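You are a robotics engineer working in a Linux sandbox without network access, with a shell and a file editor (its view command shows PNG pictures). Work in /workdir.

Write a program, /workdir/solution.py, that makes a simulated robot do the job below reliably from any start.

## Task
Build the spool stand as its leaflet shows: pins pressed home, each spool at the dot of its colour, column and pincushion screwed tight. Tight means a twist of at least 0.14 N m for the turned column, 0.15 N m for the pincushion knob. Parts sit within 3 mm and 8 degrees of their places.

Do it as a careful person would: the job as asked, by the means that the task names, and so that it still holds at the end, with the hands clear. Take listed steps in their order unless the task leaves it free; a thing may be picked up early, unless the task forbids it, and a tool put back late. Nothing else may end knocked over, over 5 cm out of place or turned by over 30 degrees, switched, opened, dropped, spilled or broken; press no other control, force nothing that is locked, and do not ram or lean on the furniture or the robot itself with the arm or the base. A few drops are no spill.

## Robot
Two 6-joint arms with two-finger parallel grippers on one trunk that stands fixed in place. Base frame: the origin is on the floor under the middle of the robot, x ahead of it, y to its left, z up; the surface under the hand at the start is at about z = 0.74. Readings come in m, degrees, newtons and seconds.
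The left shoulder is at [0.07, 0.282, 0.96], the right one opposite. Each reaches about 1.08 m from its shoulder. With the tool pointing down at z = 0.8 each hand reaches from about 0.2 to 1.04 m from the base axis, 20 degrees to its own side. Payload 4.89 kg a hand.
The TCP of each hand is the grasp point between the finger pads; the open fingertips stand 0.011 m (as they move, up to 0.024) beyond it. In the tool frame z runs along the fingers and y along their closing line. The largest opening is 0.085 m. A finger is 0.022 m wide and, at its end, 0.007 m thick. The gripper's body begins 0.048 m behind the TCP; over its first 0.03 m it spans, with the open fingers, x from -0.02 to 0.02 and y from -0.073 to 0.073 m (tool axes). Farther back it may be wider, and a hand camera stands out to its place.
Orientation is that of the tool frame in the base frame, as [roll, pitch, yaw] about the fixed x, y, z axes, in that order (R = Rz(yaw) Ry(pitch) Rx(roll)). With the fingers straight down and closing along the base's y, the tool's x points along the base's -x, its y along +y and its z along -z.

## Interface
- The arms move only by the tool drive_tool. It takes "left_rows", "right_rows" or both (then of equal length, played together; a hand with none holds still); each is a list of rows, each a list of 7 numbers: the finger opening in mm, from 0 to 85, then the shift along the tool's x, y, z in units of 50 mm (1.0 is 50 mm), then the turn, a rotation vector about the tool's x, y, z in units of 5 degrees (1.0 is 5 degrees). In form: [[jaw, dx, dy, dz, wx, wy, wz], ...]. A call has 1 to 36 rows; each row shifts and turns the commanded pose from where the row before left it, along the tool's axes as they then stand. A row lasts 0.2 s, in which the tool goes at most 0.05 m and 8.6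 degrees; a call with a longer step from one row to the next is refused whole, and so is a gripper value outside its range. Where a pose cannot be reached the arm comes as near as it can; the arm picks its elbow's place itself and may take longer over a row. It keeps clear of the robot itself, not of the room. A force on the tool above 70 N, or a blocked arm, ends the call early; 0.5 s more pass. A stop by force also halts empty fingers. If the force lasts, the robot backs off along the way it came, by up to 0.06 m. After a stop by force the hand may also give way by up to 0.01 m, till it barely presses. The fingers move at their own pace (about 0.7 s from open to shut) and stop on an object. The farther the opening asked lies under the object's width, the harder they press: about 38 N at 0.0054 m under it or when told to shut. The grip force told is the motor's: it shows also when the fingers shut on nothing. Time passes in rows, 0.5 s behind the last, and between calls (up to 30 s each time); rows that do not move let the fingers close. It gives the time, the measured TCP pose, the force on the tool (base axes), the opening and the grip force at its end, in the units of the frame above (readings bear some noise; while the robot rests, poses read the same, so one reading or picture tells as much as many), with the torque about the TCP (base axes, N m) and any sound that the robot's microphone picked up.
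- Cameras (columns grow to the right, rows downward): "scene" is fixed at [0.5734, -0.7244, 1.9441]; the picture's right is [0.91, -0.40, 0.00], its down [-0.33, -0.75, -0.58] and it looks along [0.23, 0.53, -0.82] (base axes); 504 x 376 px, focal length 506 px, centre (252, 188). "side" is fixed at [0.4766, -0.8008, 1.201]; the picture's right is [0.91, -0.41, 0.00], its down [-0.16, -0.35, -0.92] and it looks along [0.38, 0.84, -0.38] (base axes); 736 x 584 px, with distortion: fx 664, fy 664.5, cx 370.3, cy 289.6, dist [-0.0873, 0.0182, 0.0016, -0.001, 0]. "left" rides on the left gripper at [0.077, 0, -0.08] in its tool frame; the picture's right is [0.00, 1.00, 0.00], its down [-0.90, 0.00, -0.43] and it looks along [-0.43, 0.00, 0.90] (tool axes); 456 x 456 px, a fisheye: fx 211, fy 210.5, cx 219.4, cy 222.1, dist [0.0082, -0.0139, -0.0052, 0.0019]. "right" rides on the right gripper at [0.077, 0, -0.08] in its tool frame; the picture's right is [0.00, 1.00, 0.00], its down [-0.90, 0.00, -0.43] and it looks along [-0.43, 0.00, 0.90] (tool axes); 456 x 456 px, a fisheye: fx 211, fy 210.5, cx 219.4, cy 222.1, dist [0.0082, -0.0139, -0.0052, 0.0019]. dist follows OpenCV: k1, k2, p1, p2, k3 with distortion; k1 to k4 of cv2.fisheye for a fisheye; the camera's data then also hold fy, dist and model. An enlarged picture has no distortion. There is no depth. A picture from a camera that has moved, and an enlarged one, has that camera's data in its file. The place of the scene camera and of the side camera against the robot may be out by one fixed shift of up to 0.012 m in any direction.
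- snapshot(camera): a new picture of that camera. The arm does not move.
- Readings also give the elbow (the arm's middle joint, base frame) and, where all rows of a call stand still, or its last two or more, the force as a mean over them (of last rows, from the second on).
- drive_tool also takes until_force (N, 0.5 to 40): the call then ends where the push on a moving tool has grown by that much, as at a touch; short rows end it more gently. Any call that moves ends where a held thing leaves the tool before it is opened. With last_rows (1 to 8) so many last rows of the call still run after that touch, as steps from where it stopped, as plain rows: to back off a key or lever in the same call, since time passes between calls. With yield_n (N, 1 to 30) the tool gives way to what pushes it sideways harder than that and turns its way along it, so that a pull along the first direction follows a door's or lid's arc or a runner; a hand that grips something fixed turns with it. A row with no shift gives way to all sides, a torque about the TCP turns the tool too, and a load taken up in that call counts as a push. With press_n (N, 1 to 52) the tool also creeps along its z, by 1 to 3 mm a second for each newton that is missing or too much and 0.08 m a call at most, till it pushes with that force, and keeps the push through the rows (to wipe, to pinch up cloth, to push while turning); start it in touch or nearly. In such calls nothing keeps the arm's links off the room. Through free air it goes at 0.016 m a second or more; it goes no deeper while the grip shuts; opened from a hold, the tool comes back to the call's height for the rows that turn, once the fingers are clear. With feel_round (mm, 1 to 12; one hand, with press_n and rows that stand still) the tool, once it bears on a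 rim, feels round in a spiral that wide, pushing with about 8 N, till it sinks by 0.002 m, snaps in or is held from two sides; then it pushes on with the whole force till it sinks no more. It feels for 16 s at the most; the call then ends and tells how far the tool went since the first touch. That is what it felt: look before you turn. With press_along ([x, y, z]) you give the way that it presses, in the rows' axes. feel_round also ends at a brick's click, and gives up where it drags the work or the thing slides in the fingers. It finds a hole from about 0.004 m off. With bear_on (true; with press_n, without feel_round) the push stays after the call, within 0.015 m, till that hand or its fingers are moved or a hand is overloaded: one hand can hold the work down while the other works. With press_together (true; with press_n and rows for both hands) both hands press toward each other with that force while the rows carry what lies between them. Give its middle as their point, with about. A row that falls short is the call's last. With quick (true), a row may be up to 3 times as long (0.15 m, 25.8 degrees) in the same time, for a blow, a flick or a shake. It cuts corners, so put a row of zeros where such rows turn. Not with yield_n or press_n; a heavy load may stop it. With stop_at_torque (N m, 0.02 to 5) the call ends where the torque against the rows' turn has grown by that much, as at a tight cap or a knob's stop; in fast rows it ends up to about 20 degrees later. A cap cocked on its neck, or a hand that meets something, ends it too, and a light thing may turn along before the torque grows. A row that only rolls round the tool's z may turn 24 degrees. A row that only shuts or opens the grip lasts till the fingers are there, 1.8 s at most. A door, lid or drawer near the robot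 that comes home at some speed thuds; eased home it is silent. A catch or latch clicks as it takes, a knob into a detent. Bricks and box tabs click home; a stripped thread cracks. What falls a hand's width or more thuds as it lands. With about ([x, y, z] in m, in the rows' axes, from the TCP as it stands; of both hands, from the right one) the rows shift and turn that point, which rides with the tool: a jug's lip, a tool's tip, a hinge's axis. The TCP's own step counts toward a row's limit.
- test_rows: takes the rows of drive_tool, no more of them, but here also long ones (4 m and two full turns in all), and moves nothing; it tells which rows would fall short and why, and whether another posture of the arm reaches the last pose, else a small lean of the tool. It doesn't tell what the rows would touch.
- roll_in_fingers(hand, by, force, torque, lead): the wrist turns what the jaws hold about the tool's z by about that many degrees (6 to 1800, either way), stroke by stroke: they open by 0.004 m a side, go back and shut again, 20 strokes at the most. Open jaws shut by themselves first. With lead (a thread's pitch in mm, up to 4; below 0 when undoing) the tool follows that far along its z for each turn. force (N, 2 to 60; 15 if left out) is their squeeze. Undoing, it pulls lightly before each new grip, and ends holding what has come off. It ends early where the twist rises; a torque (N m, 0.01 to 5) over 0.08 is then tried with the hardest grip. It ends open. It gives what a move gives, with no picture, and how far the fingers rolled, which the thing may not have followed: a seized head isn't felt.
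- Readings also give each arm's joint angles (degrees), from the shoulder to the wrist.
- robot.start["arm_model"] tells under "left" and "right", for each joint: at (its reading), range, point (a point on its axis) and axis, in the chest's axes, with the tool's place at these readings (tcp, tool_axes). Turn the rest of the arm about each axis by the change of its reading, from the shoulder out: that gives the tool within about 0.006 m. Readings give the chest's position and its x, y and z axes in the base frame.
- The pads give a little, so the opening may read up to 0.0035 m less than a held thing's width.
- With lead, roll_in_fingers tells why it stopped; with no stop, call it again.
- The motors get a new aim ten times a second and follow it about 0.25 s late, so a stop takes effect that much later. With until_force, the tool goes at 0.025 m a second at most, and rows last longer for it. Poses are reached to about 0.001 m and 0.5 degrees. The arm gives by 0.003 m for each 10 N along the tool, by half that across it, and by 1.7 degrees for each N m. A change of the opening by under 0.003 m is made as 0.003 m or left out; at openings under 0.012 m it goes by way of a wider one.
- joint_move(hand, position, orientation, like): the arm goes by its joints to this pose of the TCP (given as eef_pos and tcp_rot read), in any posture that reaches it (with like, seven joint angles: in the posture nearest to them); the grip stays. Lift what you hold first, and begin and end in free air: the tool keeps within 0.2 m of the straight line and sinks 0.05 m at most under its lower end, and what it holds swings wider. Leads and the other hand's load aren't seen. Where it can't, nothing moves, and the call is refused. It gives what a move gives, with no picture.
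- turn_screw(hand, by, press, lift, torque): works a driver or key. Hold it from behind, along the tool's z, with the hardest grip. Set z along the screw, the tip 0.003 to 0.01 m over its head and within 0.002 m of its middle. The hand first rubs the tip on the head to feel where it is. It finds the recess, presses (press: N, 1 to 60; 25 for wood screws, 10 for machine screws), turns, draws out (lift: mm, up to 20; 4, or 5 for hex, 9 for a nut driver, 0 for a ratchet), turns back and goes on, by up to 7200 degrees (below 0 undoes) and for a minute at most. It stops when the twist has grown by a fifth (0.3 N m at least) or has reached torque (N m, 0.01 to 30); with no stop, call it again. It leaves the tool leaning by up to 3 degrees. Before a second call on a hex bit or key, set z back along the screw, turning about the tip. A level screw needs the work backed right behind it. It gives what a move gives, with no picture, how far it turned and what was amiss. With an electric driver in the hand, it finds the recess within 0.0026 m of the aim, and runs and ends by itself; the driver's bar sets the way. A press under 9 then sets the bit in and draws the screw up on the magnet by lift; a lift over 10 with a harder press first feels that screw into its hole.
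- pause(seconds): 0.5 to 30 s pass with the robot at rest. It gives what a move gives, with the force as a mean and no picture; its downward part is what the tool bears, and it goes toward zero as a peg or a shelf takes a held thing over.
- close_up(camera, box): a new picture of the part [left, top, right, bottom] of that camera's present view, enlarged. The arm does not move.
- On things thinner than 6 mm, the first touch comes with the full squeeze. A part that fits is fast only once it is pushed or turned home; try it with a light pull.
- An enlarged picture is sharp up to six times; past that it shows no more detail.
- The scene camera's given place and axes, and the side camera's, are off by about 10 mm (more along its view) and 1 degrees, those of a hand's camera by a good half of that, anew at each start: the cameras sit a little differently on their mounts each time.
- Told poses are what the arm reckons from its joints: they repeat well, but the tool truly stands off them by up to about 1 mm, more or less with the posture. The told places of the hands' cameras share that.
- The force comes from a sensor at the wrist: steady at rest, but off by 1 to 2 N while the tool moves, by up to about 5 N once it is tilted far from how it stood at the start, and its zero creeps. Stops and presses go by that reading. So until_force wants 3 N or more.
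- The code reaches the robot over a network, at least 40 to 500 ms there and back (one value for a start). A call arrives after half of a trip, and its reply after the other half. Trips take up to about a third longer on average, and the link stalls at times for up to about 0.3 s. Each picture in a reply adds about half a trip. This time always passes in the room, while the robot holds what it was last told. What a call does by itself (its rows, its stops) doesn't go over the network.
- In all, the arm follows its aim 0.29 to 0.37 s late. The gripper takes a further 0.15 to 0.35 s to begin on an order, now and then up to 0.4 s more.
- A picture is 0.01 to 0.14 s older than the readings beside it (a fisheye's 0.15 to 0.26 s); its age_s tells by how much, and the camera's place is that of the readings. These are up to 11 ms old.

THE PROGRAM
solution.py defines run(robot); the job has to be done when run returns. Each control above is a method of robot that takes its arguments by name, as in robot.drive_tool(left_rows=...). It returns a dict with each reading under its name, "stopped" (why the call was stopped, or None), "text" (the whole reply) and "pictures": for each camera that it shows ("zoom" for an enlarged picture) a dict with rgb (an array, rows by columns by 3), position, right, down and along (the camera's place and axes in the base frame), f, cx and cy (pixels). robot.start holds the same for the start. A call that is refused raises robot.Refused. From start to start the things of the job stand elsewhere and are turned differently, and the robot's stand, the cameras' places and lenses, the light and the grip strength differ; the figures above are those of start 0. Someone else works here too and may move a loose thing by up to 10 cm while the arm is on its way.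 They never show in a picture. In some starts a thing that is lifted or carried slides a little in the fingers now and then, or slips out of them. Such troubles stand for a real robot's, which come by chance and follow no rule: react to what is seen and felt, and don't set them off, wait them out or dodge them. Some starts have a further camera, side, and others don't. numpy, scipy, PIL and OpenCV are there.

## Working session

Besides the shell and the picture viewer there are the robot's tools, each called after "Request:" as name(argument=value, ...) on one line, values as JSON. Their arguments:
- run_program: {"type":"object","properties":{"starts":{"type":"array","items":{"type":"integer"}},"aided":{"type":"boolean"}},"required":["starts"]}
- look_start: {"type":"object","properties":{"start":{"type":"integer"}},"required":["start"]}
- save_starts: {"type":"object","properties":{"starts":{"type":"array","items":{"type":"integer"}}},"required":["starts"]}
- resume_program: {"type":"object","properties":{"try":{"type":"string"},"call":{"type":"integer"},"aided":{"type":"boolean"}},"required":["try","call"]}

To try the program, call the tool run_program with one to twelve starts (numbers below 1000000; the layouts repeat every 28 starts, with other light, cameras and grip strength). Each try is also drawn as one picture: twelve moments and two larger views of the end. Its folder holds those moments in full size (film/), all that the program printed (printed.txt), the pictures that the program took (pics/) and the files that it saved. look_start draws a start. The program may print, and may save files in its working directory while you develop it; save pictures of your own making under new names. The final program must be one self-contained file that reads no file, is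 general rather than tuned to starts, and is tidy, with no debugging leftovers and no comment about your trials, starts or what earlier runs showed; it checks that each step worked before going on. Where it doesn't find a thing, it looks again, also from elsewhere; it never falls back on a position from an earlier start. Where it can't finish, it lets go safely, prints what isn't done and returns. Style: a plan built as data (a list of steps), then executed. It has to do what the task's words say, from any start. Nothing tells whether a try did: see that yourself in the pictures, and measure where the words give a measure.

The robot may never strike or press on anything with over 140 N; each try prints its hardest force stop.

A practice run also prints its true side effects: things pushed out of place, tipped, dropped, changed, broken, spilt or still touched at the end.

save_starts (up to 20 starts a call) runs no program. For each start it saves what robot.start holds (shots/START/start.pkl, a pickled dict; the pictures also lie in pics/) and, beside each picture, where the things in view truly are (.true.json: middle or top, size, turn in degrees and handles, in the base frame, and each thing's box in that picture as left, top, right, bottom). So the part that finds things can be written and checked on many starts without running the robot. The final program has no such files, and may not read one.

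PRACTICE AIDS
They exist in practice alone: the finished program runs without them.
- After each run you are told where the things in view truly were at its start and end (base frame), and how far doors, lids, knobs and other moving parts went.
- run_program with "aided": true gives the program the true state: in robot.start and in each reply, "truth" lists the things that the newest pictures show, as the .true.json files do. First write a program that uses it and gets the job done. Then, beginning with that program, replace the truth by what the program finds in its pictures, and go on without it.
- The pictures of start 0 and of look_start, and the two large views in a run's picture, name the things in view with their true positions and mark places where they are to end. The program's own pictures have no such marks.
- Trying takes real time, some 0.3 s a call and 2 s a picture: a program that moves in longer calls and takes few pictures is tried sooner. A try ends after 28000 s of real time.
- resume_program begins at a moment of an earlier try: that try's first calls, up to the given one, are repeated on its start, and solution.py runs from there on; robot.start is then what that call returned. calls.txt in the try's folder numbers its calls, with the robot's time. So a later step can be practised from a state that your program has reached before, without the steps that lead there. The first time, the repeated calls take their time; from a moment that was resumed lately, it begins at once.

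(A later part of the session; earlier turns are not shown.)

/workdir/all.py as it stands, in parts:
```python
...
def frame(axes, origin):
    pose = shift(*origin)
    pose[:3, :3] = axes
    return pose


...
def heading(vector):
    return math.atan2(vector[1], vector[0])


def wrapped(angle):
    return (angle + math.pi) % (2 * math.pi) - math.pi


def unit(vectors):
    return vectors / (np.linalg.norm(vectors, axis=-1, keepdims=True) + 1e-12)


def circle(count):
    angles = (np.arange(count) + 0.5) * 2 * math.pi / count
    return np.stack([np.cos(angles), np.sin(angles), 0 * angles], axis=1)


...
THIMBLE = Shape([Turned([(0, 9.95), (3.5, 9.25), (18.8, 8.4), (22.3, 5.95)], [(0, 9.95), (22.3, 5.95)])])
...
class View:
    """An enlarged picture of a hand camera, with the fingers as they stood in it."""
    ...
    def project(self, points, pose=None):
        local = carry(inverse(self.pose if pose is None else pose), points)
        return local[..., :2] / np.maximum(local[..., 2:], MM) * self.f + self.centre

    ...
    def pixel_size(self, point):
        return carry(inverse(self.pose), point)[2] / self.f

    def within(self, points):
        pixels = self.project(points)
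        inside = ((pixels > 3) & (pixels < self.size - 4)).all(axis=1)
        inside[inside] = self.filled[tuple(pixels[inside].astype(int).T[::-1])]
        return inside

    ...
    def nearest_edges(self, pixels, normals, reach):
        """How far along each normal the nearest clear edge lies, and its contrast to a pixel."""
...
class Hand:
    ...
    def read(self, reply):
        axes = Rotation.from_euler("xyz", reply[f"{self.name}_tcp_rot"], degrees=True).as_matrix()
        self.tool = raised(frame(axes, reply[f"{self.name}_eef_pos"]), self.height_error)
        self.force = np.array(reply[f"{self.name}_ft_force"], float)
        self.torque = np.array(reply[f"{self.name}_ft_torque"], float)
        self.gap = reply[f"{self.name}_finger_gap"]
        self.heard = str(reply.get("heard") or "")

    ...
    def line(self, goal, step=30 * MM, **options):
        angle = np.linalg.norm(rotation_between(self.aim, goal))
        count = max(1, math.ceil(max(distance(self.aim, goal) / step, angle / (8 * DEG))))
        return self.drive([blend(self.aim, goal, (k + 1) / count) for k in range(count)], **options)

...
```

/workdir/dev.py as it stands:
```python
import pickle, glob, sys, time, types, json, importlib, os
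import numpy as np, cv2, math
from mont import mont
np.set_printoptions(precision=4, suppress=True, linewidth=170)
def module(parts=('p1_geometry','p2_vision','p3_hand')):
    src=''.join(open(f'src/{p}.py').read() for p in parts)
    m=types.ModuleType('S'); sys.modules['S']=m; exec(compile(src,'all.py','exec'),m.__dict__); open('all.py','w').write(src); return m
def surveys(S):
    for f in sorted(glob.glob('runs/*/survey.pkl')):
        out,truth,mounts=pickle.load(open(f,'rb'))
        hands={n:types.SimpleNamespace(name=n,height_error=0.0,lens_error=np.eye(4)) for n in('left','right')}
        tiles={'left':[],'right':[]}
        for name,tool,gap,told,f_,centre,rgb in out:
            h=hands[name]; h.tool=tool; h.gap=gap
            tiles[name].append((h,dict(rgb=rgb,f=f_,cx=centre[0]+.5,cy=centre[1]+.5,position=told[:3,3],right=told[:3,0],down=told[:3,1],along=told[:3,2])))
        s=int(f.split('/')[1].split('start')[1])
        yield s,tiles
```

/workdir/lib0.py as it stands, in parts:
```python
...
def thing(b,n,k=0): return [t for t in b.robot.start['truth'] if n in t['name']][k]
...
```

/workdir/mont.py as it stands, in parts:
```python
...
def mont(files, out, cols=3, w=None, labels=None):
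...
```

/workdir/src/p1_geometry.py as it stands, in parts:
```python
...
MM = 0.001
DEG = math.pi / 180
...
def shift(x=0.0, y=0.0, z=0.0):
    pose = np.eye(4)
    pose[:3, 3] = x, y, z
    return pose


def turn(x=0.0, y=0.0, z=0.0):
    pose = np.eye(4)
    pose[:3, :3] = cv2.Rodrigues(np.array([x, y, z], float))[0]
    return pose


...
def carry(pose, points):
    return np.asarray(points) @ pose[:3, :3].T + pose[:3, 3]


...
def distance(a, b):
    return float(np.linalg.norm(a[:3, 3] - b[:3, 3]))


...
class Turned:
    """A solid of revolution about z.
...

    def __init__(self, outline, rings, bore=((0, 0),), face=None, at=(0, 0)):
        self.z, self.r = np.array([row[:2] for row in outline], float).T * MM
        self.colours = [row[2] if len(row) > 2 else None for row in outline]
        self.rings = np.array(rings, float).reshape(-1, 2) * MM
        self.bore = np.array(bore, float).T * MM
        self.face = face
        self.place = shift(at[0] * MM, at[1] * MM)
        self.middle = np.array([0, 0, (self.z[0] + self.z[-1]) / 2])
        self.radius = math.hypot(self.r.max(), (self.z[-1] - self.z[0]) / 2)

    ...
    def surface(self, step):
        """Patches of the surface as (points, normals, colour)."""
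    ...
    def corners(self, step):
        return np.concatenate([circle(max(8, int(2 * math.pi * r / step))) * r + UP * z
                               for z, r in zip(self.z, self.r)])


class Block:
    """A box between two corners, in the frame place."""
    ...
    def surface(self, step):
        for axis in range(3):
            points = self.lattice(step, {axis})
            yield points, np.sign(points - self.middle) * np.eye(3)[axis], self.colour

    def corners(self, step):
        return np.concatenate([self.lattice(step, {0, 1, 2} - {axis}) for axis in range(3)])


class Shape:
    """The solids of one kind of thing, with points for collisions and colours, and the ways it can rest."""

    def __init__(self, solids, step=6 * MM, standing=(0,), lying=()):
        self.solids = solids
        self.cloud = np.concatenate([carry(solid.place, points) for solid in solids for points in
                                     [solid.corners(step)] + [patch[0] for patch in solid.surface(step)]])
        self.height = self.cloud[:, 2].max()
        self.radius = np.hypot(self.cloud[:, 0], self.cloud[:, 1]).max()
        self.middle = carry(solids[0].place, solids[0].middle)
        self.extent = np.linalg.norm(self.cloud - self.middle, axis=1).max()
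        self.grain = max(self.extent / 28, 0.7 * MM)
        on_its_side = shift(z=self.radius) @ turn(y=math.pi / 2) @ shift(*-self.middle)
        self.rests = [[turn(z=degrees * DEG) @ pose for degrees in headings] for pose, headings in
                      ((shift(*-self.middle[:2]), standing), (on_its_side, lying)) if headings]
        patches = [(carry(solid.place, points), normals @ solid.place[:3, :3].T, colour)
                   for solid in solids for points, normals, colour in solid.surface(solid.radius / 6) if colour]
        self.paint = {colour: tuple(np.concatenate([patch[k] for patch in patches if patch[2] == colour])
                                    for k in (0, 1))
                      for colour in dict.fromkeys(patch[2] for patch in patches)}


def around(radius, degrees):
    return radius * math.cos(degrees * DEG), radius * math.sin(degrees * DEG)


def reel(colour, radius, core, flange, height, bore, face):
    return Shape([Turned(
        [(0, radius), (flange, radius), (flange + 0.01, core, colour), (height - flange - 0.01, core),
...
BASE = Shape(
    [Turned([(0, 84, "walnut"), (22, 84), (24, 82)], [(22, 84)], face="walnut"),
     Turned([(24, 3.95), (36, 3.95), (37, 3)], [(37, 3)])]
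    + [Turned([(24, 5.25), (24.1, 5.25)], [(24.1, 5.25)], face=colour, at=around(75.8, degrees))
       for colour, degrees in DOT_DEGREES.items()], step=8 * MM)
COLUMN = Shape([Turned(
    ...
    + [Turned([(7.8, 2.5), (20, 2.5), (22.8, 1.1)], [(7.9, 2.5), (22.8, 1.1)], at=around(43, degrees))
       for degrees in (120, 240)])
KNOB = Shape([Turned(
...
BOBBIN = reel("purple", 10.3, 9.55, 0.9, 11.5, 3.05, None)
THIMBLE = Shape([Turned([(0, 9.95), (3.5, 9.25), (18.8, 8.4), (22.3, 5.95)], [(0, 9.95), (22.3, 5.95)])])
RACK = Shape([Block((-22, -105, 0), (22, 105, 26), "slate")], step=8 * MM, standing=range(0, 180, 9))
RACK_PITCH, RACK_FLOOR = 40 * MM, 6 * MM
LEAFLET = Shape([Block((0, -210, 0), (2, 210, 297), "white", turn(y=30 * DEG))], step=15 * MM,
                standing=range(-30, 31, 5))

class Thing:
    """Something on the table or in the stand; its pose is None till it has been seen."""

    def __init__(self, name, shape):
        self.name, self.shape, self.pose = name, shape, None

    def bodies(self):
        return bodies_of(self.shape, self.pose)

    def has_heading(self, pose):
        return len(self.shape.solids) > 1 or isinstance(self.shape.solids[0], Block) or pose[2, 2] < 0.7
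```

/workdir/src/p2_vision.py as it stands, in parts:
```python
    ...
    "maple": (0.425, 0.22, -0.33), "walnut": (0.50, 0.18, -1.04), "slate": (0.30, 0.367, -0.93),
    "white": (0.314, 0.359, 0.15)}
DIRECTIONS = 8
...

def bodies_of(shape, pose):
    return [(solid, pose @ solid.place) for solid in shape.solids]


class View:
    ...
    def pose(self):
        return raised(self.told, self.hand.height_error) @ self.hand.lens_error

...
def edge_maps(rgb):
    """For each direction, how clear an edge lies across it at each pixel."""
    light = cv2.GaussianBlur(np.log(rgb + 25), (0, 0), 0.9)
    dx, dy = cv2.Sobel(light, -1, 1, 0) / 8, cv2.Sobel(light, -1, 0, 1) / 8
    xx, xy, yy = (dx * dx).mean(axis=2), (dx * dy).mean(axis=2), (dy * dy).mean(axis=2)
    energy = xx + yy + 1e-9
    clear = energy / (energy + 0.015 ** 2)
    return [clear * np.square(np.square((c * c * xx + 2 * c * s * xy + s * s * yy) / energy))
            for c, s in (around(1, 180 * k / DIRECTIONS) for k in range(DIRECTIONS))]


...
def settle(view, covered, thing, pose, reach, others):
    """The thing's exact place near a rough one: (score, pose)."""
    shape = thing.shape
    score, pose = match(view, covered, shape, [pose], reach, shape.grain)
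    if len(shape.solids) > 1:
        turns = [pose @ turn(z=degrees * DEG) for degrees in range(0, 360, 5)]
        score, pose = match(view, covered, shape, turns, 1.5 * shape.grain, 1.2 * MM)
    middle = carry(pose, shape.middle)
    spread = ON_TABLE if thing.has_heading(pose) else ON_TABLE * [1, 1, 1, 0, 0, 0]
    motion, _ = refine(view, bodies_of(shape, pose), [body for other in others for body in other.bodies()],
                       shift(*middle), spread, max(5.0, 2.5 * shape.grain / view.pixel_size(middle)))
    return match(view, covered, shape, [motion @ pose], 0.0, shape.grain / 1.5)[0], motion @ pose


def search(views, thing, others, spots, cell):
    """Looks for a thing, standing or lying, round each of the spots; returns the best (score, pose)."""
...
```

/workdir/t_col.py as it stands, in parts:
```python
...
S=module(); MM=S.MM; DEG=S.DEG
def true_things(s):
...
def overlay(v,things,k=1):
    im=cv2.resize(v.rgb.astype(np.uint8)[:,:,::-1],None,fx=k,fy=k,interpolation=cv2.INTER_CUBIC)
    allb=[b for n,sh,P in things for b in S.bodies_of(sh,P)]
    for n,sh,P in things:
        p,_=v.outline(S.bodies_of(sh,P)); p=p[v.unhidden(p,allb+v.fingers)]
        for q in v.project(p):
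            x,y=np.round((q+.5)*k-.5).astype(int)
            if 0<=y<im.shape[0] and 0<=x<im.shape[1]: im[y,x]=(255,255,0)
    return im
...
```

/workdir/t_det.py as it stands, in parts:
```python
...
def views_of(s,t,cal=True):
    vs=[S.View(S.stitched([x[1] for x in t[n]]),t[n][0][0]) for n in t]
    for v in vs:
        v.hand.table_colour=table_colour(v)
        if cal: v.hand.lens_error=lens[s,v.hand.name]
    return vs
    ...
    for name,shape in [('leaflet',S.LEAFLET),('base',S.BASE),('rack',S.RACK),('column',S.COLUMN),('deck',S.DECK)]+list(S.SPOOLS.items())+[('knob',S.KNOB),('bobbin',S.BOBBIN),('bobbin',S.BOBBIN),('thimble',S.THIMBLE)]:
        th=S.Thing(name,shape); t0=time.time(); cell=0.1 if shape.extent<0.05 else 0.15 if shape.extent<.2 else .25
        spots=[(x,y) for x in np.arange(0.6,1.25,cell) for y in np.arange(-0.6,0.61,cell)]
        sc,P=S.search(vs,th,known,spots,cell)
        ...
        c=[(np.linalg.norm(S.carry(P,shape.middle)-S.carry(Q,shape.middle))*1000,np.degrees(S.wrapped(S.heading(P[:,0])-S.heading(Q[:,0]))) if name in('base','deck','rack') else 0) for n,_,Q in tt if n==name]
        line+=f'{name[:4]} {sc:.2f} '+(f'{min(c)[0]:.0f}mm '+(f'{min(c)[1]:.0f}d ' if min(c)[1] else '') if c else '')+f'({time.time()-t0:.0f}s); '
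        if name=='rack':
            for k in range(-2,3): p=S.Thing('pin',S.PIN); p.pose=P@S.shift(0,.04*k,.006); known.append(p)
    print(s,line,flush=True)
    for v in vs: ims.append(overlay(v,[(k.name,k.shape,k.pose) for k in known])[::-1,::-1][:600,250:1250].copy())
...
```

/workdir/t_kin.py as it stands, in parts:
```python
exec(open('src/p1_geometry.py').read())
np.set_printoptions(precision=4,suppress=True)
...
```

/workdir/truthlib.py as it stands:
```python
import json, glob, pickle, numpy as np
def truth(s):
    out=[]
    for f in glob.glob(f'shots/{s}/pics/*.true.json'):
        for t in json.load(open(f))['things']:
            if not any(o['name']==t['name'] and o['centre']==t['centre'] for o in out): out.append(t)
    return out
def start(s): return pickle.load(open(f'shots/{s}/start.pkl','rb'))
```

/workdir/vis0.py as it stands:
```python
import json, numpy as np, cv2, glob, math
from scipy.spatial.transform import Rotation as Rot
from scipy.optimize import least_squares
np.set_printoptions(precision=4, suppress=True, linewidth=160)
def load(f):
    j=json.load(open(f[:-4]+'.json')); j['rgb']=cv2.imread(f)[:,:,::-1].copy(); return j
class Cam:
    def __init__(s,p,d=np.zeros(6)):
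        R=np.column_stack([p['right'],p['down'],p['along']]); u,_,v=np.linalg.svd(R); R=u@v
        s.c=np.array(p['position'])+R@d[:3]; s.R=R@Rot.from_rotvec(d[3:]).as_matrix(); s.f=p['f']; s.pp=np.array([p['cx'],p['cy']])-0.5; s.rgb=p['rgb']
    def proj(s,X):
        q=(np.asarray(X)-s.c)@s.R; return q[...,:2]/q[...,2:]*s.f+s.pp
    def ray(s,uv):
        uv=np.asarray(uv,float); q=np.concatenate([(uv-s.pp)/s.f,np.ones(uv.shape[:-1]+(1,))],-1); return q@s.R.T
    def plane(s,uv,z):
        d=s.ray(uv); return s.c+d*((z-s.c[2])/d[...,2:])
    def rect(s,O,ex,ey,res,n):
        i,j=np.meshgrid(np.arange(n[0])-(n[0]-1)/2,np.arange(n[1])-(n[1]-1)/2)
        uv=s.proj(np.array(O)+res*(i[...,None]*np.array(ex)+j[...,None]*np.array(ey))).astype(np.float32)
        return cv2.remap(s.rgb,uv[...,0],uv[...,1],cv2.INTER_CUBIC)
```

View /workdir/tmp/a.png

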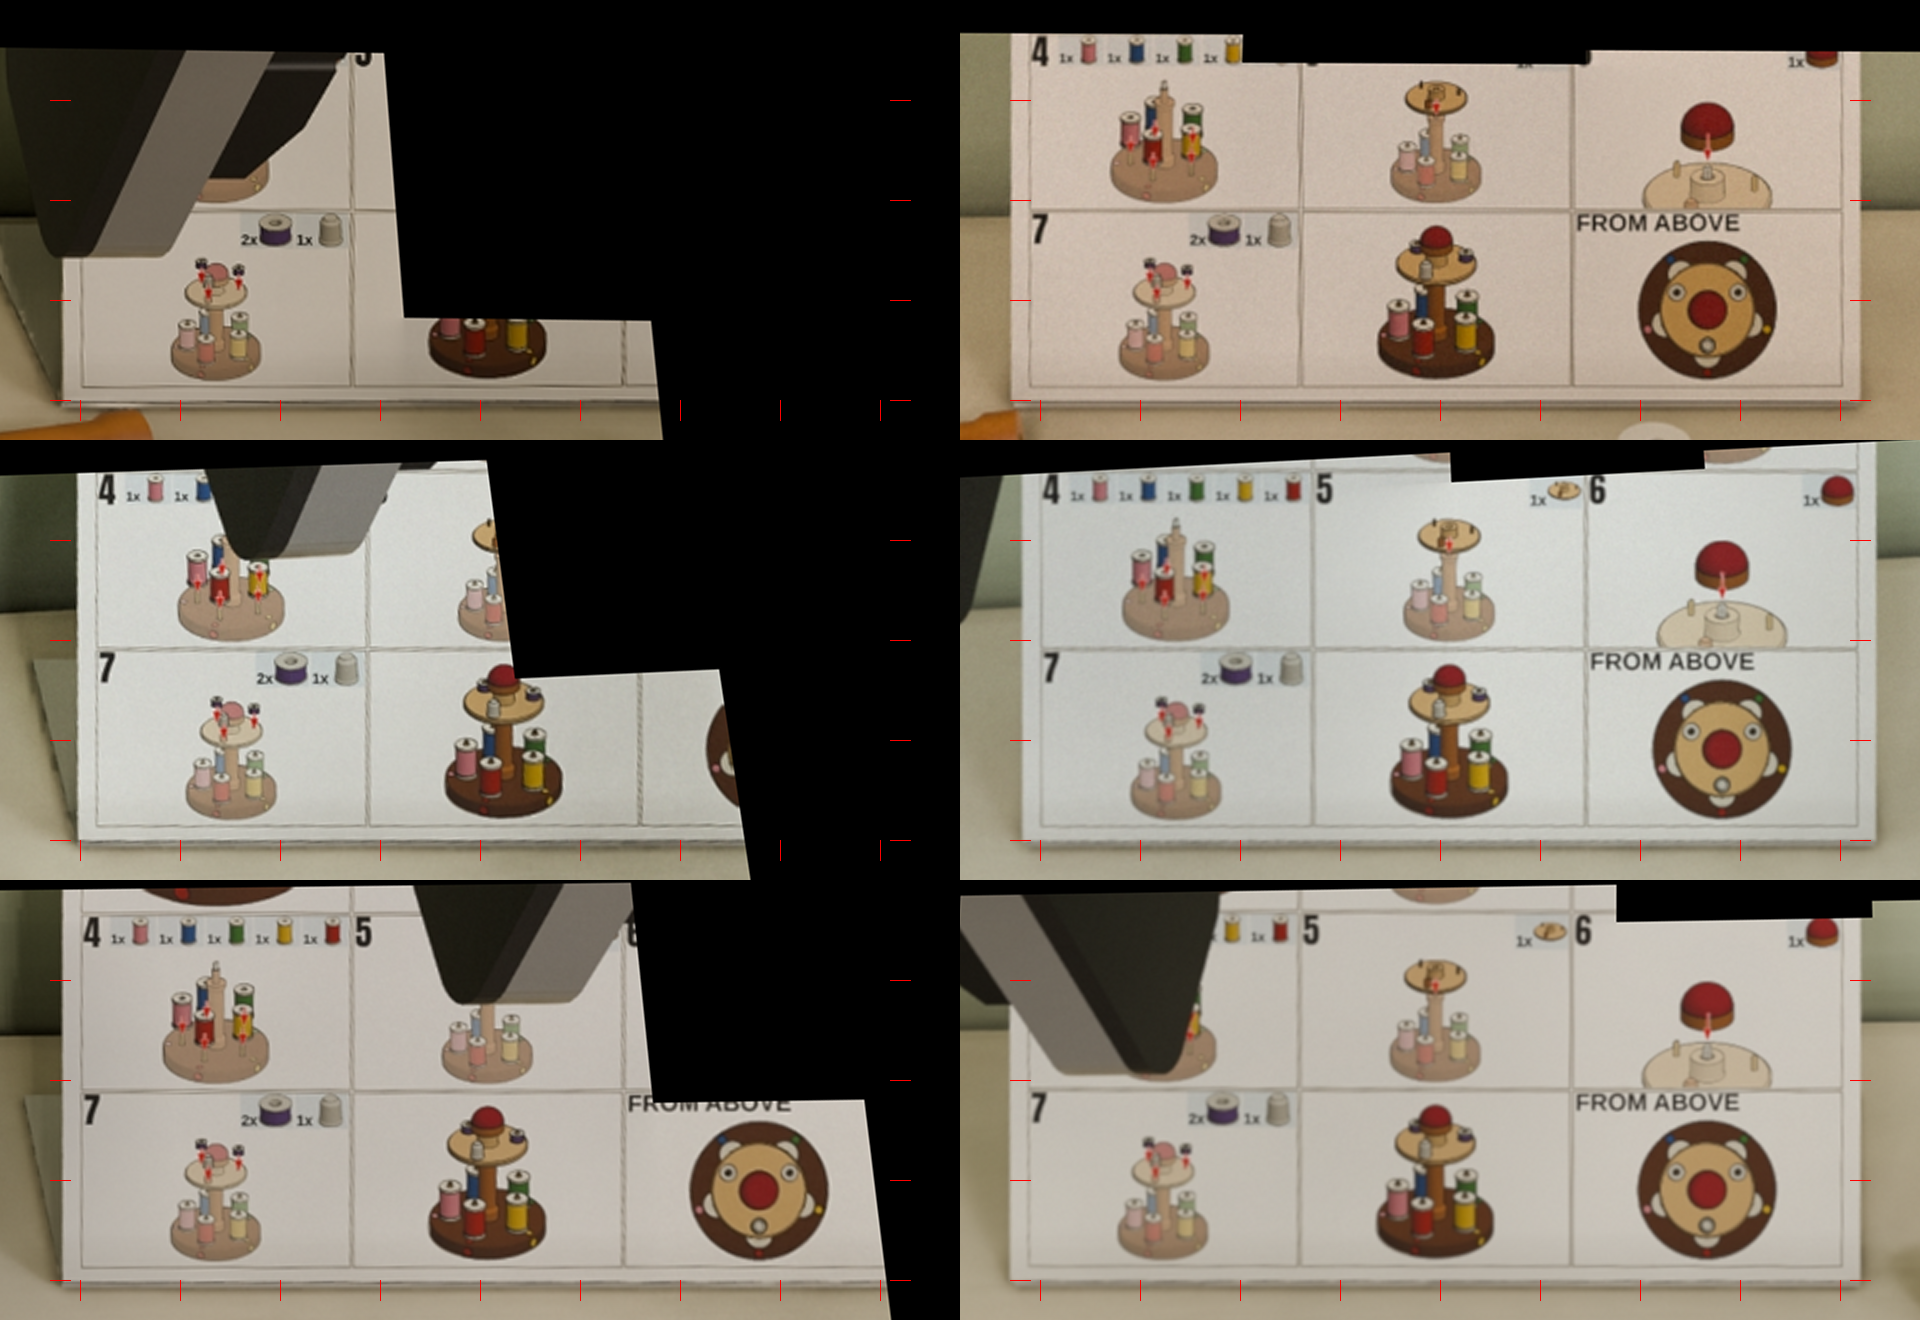

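```bash
cd /workdir && python3 - <<'EOF'
g=open('src/p1_geometry.py').read()
g=g.replace("face=None, at=(0, 0)):","face=None, place=np.eye(4)):")
g=g.replace("""        self.face = face
        self.place = shift(at[0] * MM, at[1] * MM)
""","""        self.face, self.place = face, place
""")
g=g.replace('''def around(radius, degrees):
    return radius * math.cos(degrees * DEG), radius * math.sin(degrees * DEG)
''','''def around(radius, degrees):
    return turn(z=degrees * DEG) @ shift(radius * MM)
''').replace("at=around","place=around")
a=g.index('class Shape:'); b=g.index('def around(')
g=g[:a]+'''class Shape:
    """The solids of one kind of thing.

    standing and lying are the headings in which it is looked for; a keyed shape is round but
    for its marks; bulk is a solid that counts for collisions but is not looked at.
    """

    def __init__(self, solids, standing=(0,), lying=(), keyed=False, bulk=()):
        self.solids, self.keyed, self.bulk = solids, keyed, solids + list(bulk)
        self.middle = carry(solids[0].place, solids[0].middle)
        step = min(15 * MM, 4 * MM + max(solid.radius for solid in self.bulk) / 22)
        self.cloud = np.concatenate([carry(solid.place, points) for solid in self.bulk for points in
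                                     [solid.corners(step)] + [patch[0] for patch in solid.surface(step)]])
        self.height = self.cloud[:, 2].max()
        self.radius = np.hypot(self.cloud[:, 0], self.cloud[:, 1]).max()
        self.extent = np.linalg.norm(self.cloud - self.middle, axis=1).max()
        self.grain = np.clip(self.extent / 28, 0.7 * MM, 3.5 * MM)
        on_its_side = shift(z=self.radius) @ turn(y=math.pi / 2) @ shift(*-self.middle)
        self.rests = [[turn(z=degrees * DEG) @ pose for degrees in headings] for pose, headings in
                      ((shift(*-self.middle[:2]), standing), (on_its_side, lying)) if headings]
        patches = [(carry(solid.place, points), normals @ solid.place[:3, :3].T, colour)
                   for solid in solids for points, normals, colour in solid.surface(solid.radius / 6) if colour]
        self.paint = {colour: tuple(np.concatenate([patch[k] for patch in patches if patch[2] == colour])
                                    for k in (0, 1))
                      for colour in dict.fromkeys(patch[2] for patch in patches)}


'''+g[b:]
g=g.replace("DOT_DEGREES.items()], step=8 * MM)","DOT_DEGREES.items()], keyed=True)")
g=g.replace("for degrees in (120, 240)])","for degrees in (120, 240)], keyed=True)")
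g=g.replace('[(22, 84)], face="walnut")','[(0, 84), (22, 84)], face="walnut")')
g=g.replace('"slate")], step=8 * MM, standing','"slate")], standing')
a=g.index('LEAFLET = '); b=g.index('\n\nclass Thing')
g=g[:a]+'''LEANING = turn(y=30 * DEG)
LEAFLET = Shape(
    [Turned([(0, 34.5), (0.3, 34.5)], [(0.3, 34.5), (0.3, 23)], bore=[(0, 23)], face="walnut",
            place=LEANING @ shift(0, -136 * MM, 48 * MM) @ turn(y=-90 * DEG)),
     Block((0, -212.5, 0), (1, 212.5, 98), "white", LEANING)],
    standing=range(-30, 31, 4), bulk=[Block((0, -212.5, 98), (3, 212.5, 303), None, LEANING)])
'''+g[b:]
g=g.replace('''        return bodies_of(self.shape, self.pose)''','''        return bodies_of(self.shape.bulk, self.pose)''')
g=g.replace("return len(self.shape.solids) > 1 or isinstance(self.shape.solids[0], Block) or pose[2, 2] < 0.7","return self.shape.keyed or len(self.shape.rests[0]) > 1 or pose[2, 2] < 0.7")
open('src/p1_geometry.py','w').write(g)
s=open('src/p2_vision.py').read()
s=s.replace('''def bodies_of(shape, pose):
    return [(solid, pose @ solid.place) for solid in shape.solids]''','''def bodies_of(solids, pose):
    return [(solid, pose @ solid.place) for solid in solids]''').replace("bodies_of(shape, pose)","bodies_of(shape.solids, pose)")
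s=s.replace("for c, s in (around(1, 180 * k / DIRECTIONS) for k in range(DIRECTIONS))]","for c, s in ((math.cos(a), math.sin(a)) for a in np.arange(DIRECTIONS) * math.pi / DIRECTIONS)]")
s=s.replace("if len(shape.solids) > 1:","if shape.keyed:")
open('src/p2_vision.py','w').write(s)
t=open('t_col.py').read().replace("S.bodies_of(sh,P)","S.bodies_of(sh.solids,P)"); open('t_col.py','w').write(t)
t=open('t_det.py').read()
t=t.replace("cell=0.1 if shape.extent<0.05 else 0.15 if shape.extent<.2 else .25","cell=0.1 if shape.extent<0.05 else 0.15").replace("np.arange(0.6,1.25,cell)","np.arange(0.6,1.26,cell)")
t=t.replace("    print(s,line,flush=True)","    sc,P=S.search(vs,th,known,spots,cell); line+=f'false thimble {sc:.2f}'\n    print(s,line,flush=True)")
t=t.replace("+f'({time.time()-t0:.0f}s); '","+'; '")
open('t_det.py','w').write(t)
EOF
time (python3 t_det.py 1 100 101 102 103 104 105 > tmp/o1 & python3 t_det.py 106 107 108 109 110 111 > tmp/o2; wait); cat tmp/o1 tmp/o2
```

```text
1 leaf 0.64 ; base 0.77 6mm 0d ; rack 0.69 11mm -179d ; colu 0.76 12mm ; deck 0.70 6mm 1d ; red 0.76 3mm ; yell 0.76 5mm ; gree 0.75 4mm ; blue 0.78 3mm ; pink 0.70 4mm ; knob 0.72 5mm ; bobb 0.65 6mm ; bobb 0.57 3mm ; thim 0.57 12mm ; false thimble 0.46
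100 leaf 0.67 ; base 0.78 11mm -0d ; rack 0.75 3mm -0d ; colu 0.64 15mm ; deck 0.69 1mm -1d ; red 0.73 2mm ; yell 0.74 9mm ; gree 0.74 9mm ; blue 0.71 2mm ; pink 0.75 9mm ; knob 0.77 10mm ; bobb 0.62 8mm ; bobb 0.58 9mm ; thim 0.50 502mm ; false thimble 0.43
101 leaf 0.67 ; base 0.78 11mm -0d ; rack 0.79 10mm -1d ; colu 0.71 18mm ; deck 0.72 14mm -1d ; red 0.81 13mm ; yell 0.73 10mm ; gree 0.82 15mm ; blue 0.79 16mm ; pink 0.74 12mm ; knob 0.66 15mm ; bobb 0.58 17mm ; bobb 0.56 15mm ; thim 0.52 11mm ; false thimble 0.54
102 leaf 0.70 ; base 0.79 8mm 1d ; rack 0.72 9mm -0d ; colu 0.75 10mm ; deck 0.71 11mm -0d ; red 0.78 11mm ; yell 0.75 10mm ; gree 0.77 11mm ; blue 0.64 13mm ; pink 0.75 10mm ; knob 0.76 12mm ; bobb 0.63 8mm ; bobb 0.62 10mm ; thim 0.48 239mm ; false thimble 0.47
103 leaf 0.62 ; base 0.80 9mm 1d ; rack 0.72 13mm 180d ; colu 0.75 13mm ; deck 0.70 15mm 1d ; red 0.79 11mm ; yell 0.67 13mm ; gree 0.80 10mm ; blue 0.76 13mm ; pink 0.79 11mm ; knob 0.77 11mm ; bobb 0.56 17mm ; bobb 0.55 11mm ; thim 0.57 10mm ; false thimble 0.47
104 leaf 0.70 ; base 0.76 2mm 1d ; rack 0.73 7mm -179d ; colu 0.59 5mm ; deck 0.61 6mm 0d ; red 0.80 6mm ; yell 0.73 6mm ; gree 0.80 6mm ; blue 0.79 6mm ; pink 0.74 6mm ; knob 0.79 5mm ; bobb 0.67 5mm ; bobb 0.63 2mm ; thim 0.46 273mm ; false thimble 0.44
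105 leaf 0.61 ; base 0.76 16mm -0d ; rack 0.75 9mm 1d ; colu 0.74 7mm ; deck 0.70 10mm 1d ; red 0.75 12mm ; yell 0.74 14mm ; gree 0.75 13mm ; blue 0.76 16mm ; pink 0.75 14mm ; knob 0.76 8mm ; bobb 0.62 13mm ; bobb 0.59 14mm ; thim 0.47 14mm ; false thimble 0.44
106 leaf 0.64 ; base 0.78 7mm -0d ; rack 0.78 8mm 179d ; colu 0.76 9mm ; deck 0.68 8mm -0d ; red 0.76 1mm ; yell 0.71 3mm ; gree 0.79 2mm ; blue 0.79 3mm ; pink 0.77 3mm ; knob 0.76 4mm ; bobb 0.55 3mm ; bobb 0.48 1mm ; thim 0.52 2mm ; false thimble 0.43
107 leaf 0.65 ; base 0.77 6mm -1d ; rack 0.72 5mm -0d ; colu 0.74 7mm ; deck 0.69 5mm -0d ; red 0.80 9mm ; yell 0.68 6mm ; gree 0.79 8mm ; blue 0.77 8mm ; pink 0.73 9mm ; knob 0.76 8mm ; bobb 0.63 7mm ; bobb 0.59 10mm ; thim 0.60 7mm ; false thimble 0.49
108 leaf 0.64 ; base 0.78 3mm -1d ; rack 0.71 6mm -1d ; colu 0.68 5mm ; deck 0.70 7mm -0d ; red 0.66 15mm ; yell 0.69 16mm ; gree 0.80 14mm ; blue 0.78 15mm ; pink 0.76 14mm ; knob 0.71 15mm ; bobb 0.67 12mm ; bobb 0.63 12mm ; thim 0.57 17mm ; false thimble 0.50
109 leaf 0.65 ; base 0.78 9mm -0d ; rack 0.72 8mm -0d ; colu 0.70 6mm ; deck 0.70 7mm 0d ; red 0.76 9mm ; yell 0.67 8mm ; gree 0.76 9mm ; blue 0.72 7mm ; pink 0.72 8mm ; knob 0.73 10mm ; bobb 0.54 10mm ; bobb 0.49 7mm ; thim 0.51 9mm ; false thimble 0.43
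110 leaf 0.64 ; base 0.75 9mm -0d ; rack 0.89 8mm -0d ; colu 0.72 8mm ; deck 0.65 6mm -0d ; red 0.77 9mm ; yell 0.71 9mm ; gree 0.72 8mm ; blue 0.78 9mm ; pink 0.71 9mm ; knob 0.73 9mm ; bobb 0.63 9mm ; bobb 0.57 9mm ; thim 0.47 794mm ; false thimble 0.42
111 leaf 0.70 ; base 0.79 8mm 0d ; rack 0.75 16mm 179d ; colu 0.66 13mm ; deck 0.63 14mm -0d ; red 0.76 16mm ; yell 0.72 7mm ; gree 0.78 7mm ; blue 0.77 8mm ; pink 0.71 7mm ; knob 0.76 8mm ; bobb 0.65 7mm ; bobb 0.63 7mm ; thim 0.50 16mm ; false thimble 0.49
real	5m30.780s
user	10m10.572s
sys	0m9.701s
```

```bash
cd /workdir && cat > t_th.py <<'EOF'
from t_det import *
ims=[];lab=[]
for s,t in surveys(S):
    vs=views_of(s,t,True); tt=true_things(s)
    P=[p for n,_,p in tt if n=='thimble'][0]
    for v in vs:
        c=v.project(S.carry(P,S.THIMBLE.middle))
        if not v.within(S.carry(P,S.THIMBLE.middle)[None])[0]: continue
        im=cv2.getRectSubPix(v.rgb,(64,64),tuple(map(float,c)))/v.hand.table_colour*150
        ims.append(im.clip(0,255).astype(np.uint8)[::-1,::-1,::-1].copy()); lab.append(f'{s}{v.hand.name[0]}')
mont(ims,'tmp/a.png',7,220,lab)
EOF
python3 t_th.py
```

```text
(no output)
```

View /workdir/tmp/a.png

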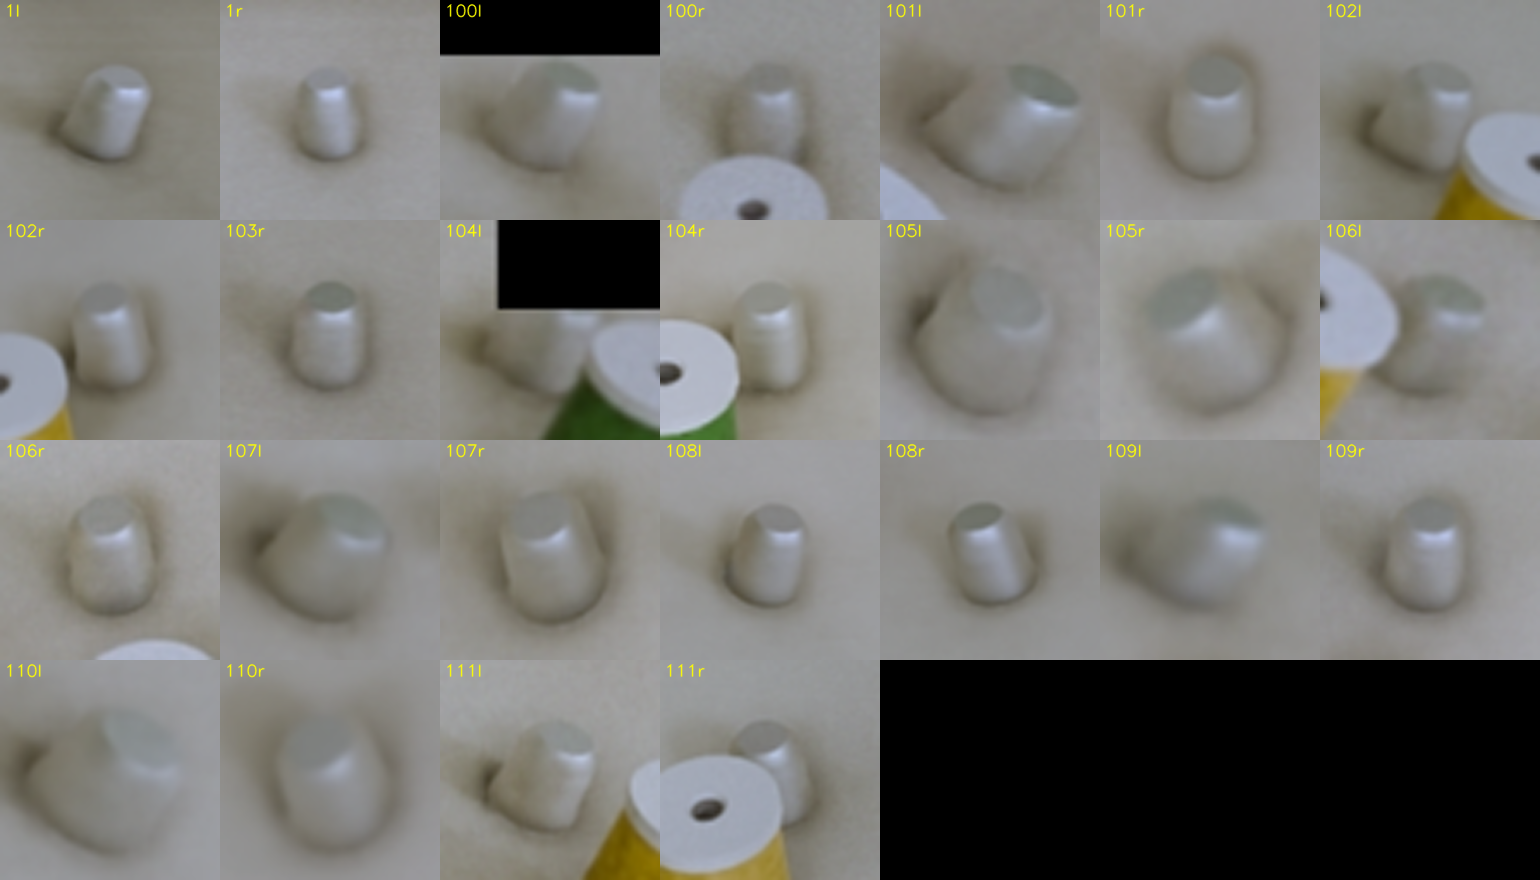

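```bash
cd /workdir && python3 - <<'EOF'
g=open('src/p1_geometry.py').read()
g=g.replace("Turned([(0, 9.95), (3.5, 9.25), (18.8, 8.4), (22.3, 5.95)], [(0, 9.95), (22.3, 5.95)])])",'''Turned([(0, 9.95), (3.5, 9.25, "steel"), (18.8, 8.4, "steel"), (22.3, 5.95)],
                        [(0, 9.95), (22.3, 5.95)], face="steel")])''')
open('src/p1_geometry.py','w').write(g)
s=open('src/p2_vision.py').read()
s=s.replace('"white": (0.314, 0.359, 0.15)}','"white": (0.314, 0.359, 0.15), "steel": (0.329, 0.343, -0.05)}').replace("0.015 ** 2","0.008 ** 2")
open('src/p2_vision.py','w').write(s)
EOF
cat > t_th2.py <<'EOF'
from t_det import *
leaf={}
for s,t in surveys(S):
    vs=views_of(s,t,True); tt=true_things(s); known=[]
    for n,sh,P in tt:
        if n!='thimble':
            k=S.Thing(n,sh); k.pose=P
            if n=='column': k.pose=S.search(vs,k,[],[S.carry(P,sh.middle)[:2]],.06)[1]
            known.append(k)
        else: T=P
    k=S.Thing('leaflet',S.LEAFLET); k.pose=S.search(vs[1:],k,[],[(x,y) for x in(1.1,1.2) for y in(-.4,-.25,-.1)],.15)[1]; known.append(k)
    spots=[(x,y) for x in np.arange(0.6,1.26,.1) for y in np.arange(-0.6,0.61,.1)]
    th=S.Thing('thimble',S.THIMBLE); line=''
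    for i in range(3):
        sc,P=S.search(vs,th,known,spots,.1)
        if P is None: break
        line+=f'{sc:.2f} {S.distance(P,T)*1000:.0f}mm {P[:2,3].round(2)}; '; k=S.Thing('x',S.KNOB); k.pose=P; known.append(k)
    print(s,line,flush=True)
EOF
time python3 t_th2.py
```

```text
1 0.56 1mm [ 1.01 -0.19]; 0.37 365mm [ 0.66 -0.11]; 0.37 560mm [0.71 0.27]; 
100 0.46 3mm [ 0.86 -0.27]; 0.37 382mm [0.89 0.11]; 0.37 83mm [ 0.83 -0.35]; 
101 0.57 1mm [ 0.76 -0.3 ]; 0.37 458mm [0.64 0.14]; 0.37 281mm [ 0.99 -0.14]; 
102 0.48 0mm [ 0.88 -0.12]; 0.34 540mm [0.76 0.41]; 0.35 354mm [0.75 0.21]; 
103 0.59 1mm [ 0.88 -0.3 ]; 0.40 297mm [ 0.78 -0.02]; 0.38 314mm [ 1.19 -0.22]; 
104 0.45 1mm [ 0.86 -0.21]; 0.37 710mm [0.79 0.5 ]; 0.35 187mm [ 0.68 -0.17]; 
105 0.56 1mm [0.63 0.04]; 0.39 255mm [ 0.83 -0.12]; 0.38 180mm [0.6  0.22]; 
106 0.52 0mm [ 0.78 -0.17]; 0.40 38mm [ 0.78 -0.21]; 0.37 582mm [0.71 0.41]; 
107 0.51 0mm [ 0.72 -0.1 ]; 0.37 49mm [ 0.72 -0.15]; 0.37 299mm [0.91 0.12]; 
108 0.56 1mm [0.93 0.04]; 0.37 363mm [ 0.64 -0.19]; 0.37 447mm [ 0.63 -0.29]; 
109 0.59 3mm [ 0.83 -0.34]; 0.42 187mm [ 0.77 -0.15]; 0.36 140mm [ 0.76 -0.21]; 
110 0.58 2mm [ 0.66 -0.1 ]; 0.37 195mm [0.6  0.09]; 0.35 313mm [ 0.69 -0.41]; 
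111 0.49 1mm [ 0.85 -0.12]; 0.36 341mm [0.78 0.21]; 0.35 164mm [ 1.01 -0.15]; 
real	1m19.463s
user	1m26.983s
sys	0m1.115s
```

```bash
cd /workdir && cat > t_rim.py <<'EOF'
from t_col import *
from vis0 import load
from scipy.spatial.transform import Rotation as Rot
cal=pickle.load(open('tmp/cal7.pkl','rb')); x=cal['x']
def view5(n,h):
    p=load('runs/005_start7/pics/%03d_zoom.png'%n); hand=types.SimpleNamespace(height_error=0,lens_error=S.frame(Rot.from_rotvec(cal[h][3:]).as_matrix(),cal[h][:3]),gap=.085,table_colour=np.array([170,155,125.]))
    hand.tool=S.shift(z=5); return S.View(p,hand)
P=S.shift(x[12],x[13],x[14]-0.0241)@S.turn(z=x[15])
ims=[]
for n in (5,13,24,28):
    v=view5(n,'left')
    # unrolled rim: radial plane profile, rows = height along the wall then radius on top
    eye=v.pose[:3,3]; a0=S.heading(eye-P[:3,3])
    rows=[]
    for z,r,lab in ((0,84,'foot'),(22,84,'top')):
        sp=S.circle(72); pts=S.carry(P,sp*r*MM+S.UP*z*MM); px=v.project(pts); nr=S.unit(v.project(S.carry(P,sp*(r+.1)*MM+S.UP*z*MM))-px)
        tan=S.unit(v.project(S.carry(P@S.turn(z=.001),sp*r*MM+S.UP*z*MM))-px); nn=tan[:,::-1]*[-1,1]; nn*=np.sign((nn*nr).sum(1))[:,None]
        o,c=v.nearest_edges(px,nn,5); ang=np.degrees(S.wrapped(np.arctan2(*(pts-P[:3,3]).T[1::-1])-a0))
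        ok=v.within(pts)
        print(n,lab,'elev',round(np.degrees(np.arctan2(eye[2]-.764,np.hypot(*(eye-P[:3,3])[:2])))),[(round(float(np.median(o[m])*v.pixel_size(P[:3,3])*1000),2),round(float(np.median(c[m])))) if m.any() else None for lo in range(0,180,30) for m in [ok&(abs(ang)>=lo)&(abs(ang)<lo+30)]])
    ims.append(overlay(v,[('base',S.BASE,P)],2))
mont(ims[:2],'tmp/a.png',2)
EOF
python3 t_rim.py
```

```text
5 foot elev 64 [(-0.42, 13), (-0.54, 26), (0.18, 4), (0.54, 2), (-0.42, 2), (0.06, 2)]
5 top elev 64 [(-0.12, 17), (-0.48, 26), (-0.72, 33), (-0.78, 40), (-0.6, 39), (-0.48, 34)]
13 foot elev 64 [(-0.36, 8), (0.0, 19), (0.24, 4), (-0.12, 2), (0.24, 2), (0.42, 1)]
13 top elev 64 [(-0.36, 17), (-0.48, 25), (-0.6, 36), (-0.48, 42), (-0.36, 34), (-0.24, 40)]
24 foot elev 64 [(-0.42, 6), (-0.12, 23), (0.84, 3), (0.48, 2), (-0.06, 1), (-0.12, 1)]
24 top elev 64 [(-0.24, 19), (-0.54, 26), (-0.78, 29), (-0.66, 30), (-0.48, 45), (-0.36, 43)]
28 foot elev 88 [(0.36, 2), (-0.06, 1), (0.12, 1), (0.06, 1), (-0.18, 1), (0.42, 2)]
28 top elev 88 [(-0.83, 26), (-0.83, 23), (-0.83, 22), (-0.77, 31), (-0.71, 35), (-0.71, 42)]
```

View /workdir/tmp/a.png

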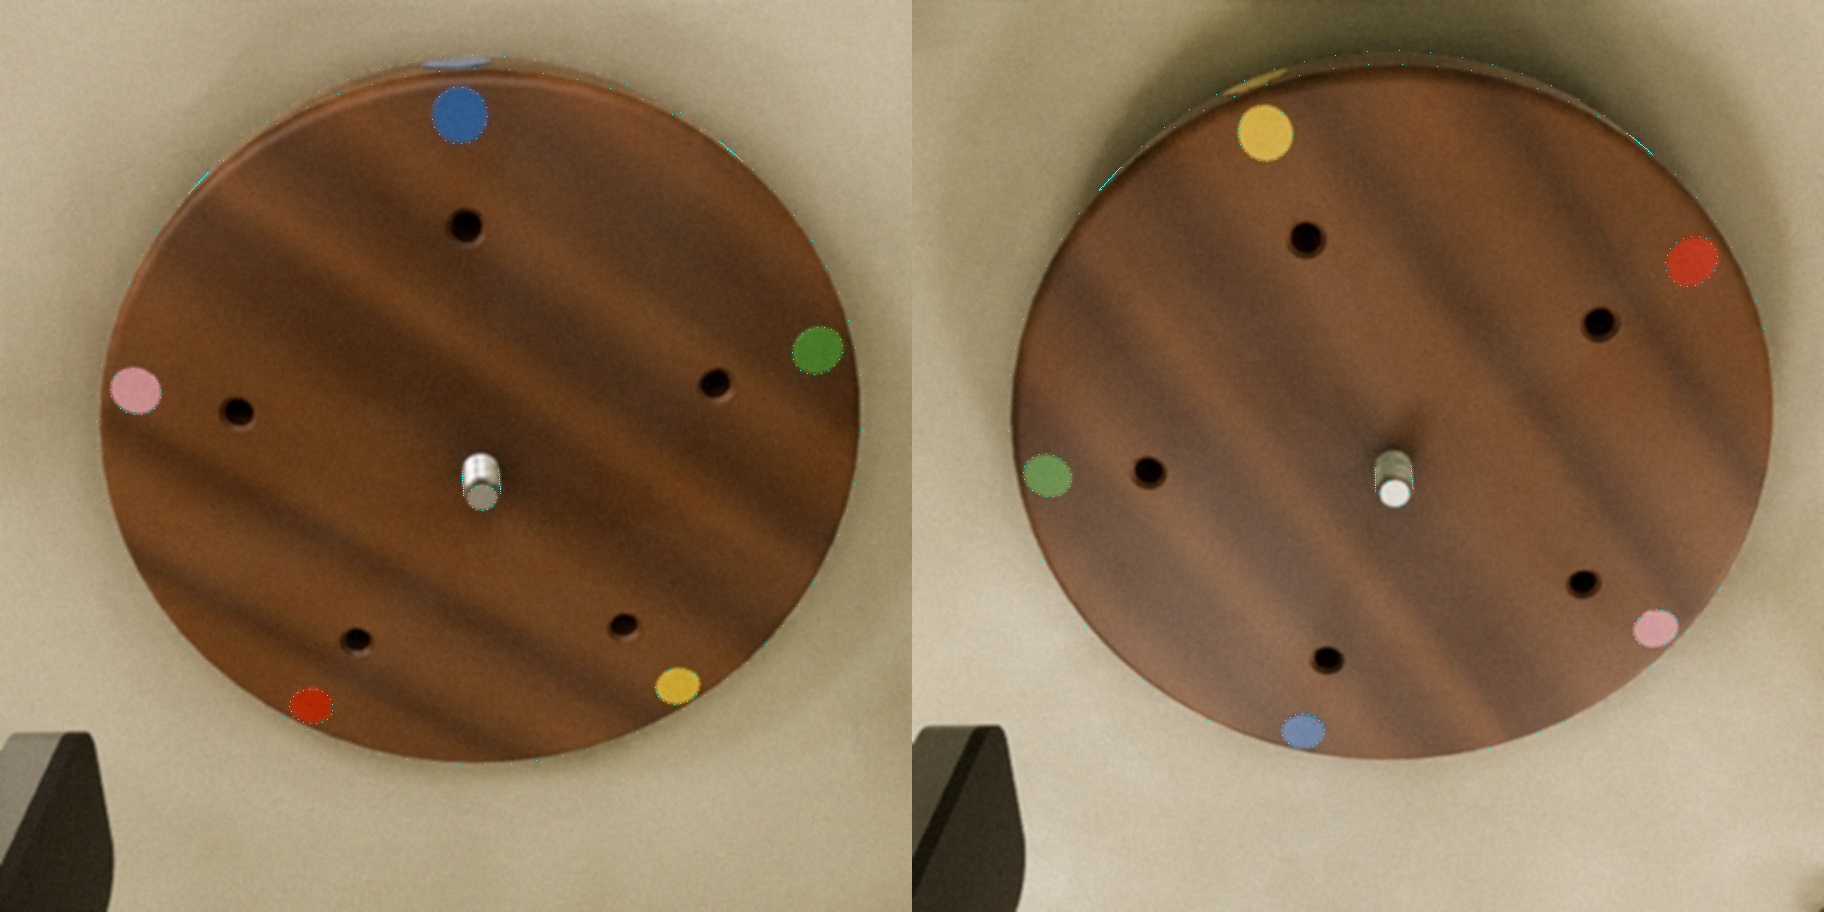

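```bash
cd /workdir && cat > t_wall.py <<'EOF'
from t_det import *
ims=[];lab=[]
for s,t in surveys(S):
    vs=views_of(s,t,True)
    X,Y=np.meshgrid(np.arange(1.5,0.35,-.004),np.arange(1.0,-1.0,-.004),indexing='ij'); G=np.stack([X,Y,0*X+.74],-1)
    a,b=[cv2.remap(v.rgb,v.project(G).astype(np.float32),None,cv2.INTER_LINEAR).clip(0,255).astype(np.uint8) for v in vs]
    im=np.where(Y[...,None]>0,a,b)[:,:,::-1].copy()
    for y in (.6,.7,.8,-.6,-.7): cv2.line(im,(int((1-y)/.004),0),(int((1-y)/.004),300),(0,0,255))
    for x in (.5,1.3): cv2.line(im,(0,int((1.5-x)/.004)),(500,int((1.5-x)/.004)),(255,0,0))
    ims.append(im); lab.append(s)
mont(ims[:12],'tmp/a.png',4,None,lab)
EOF
python3 t_wall.py
```

```text
(no output)
```

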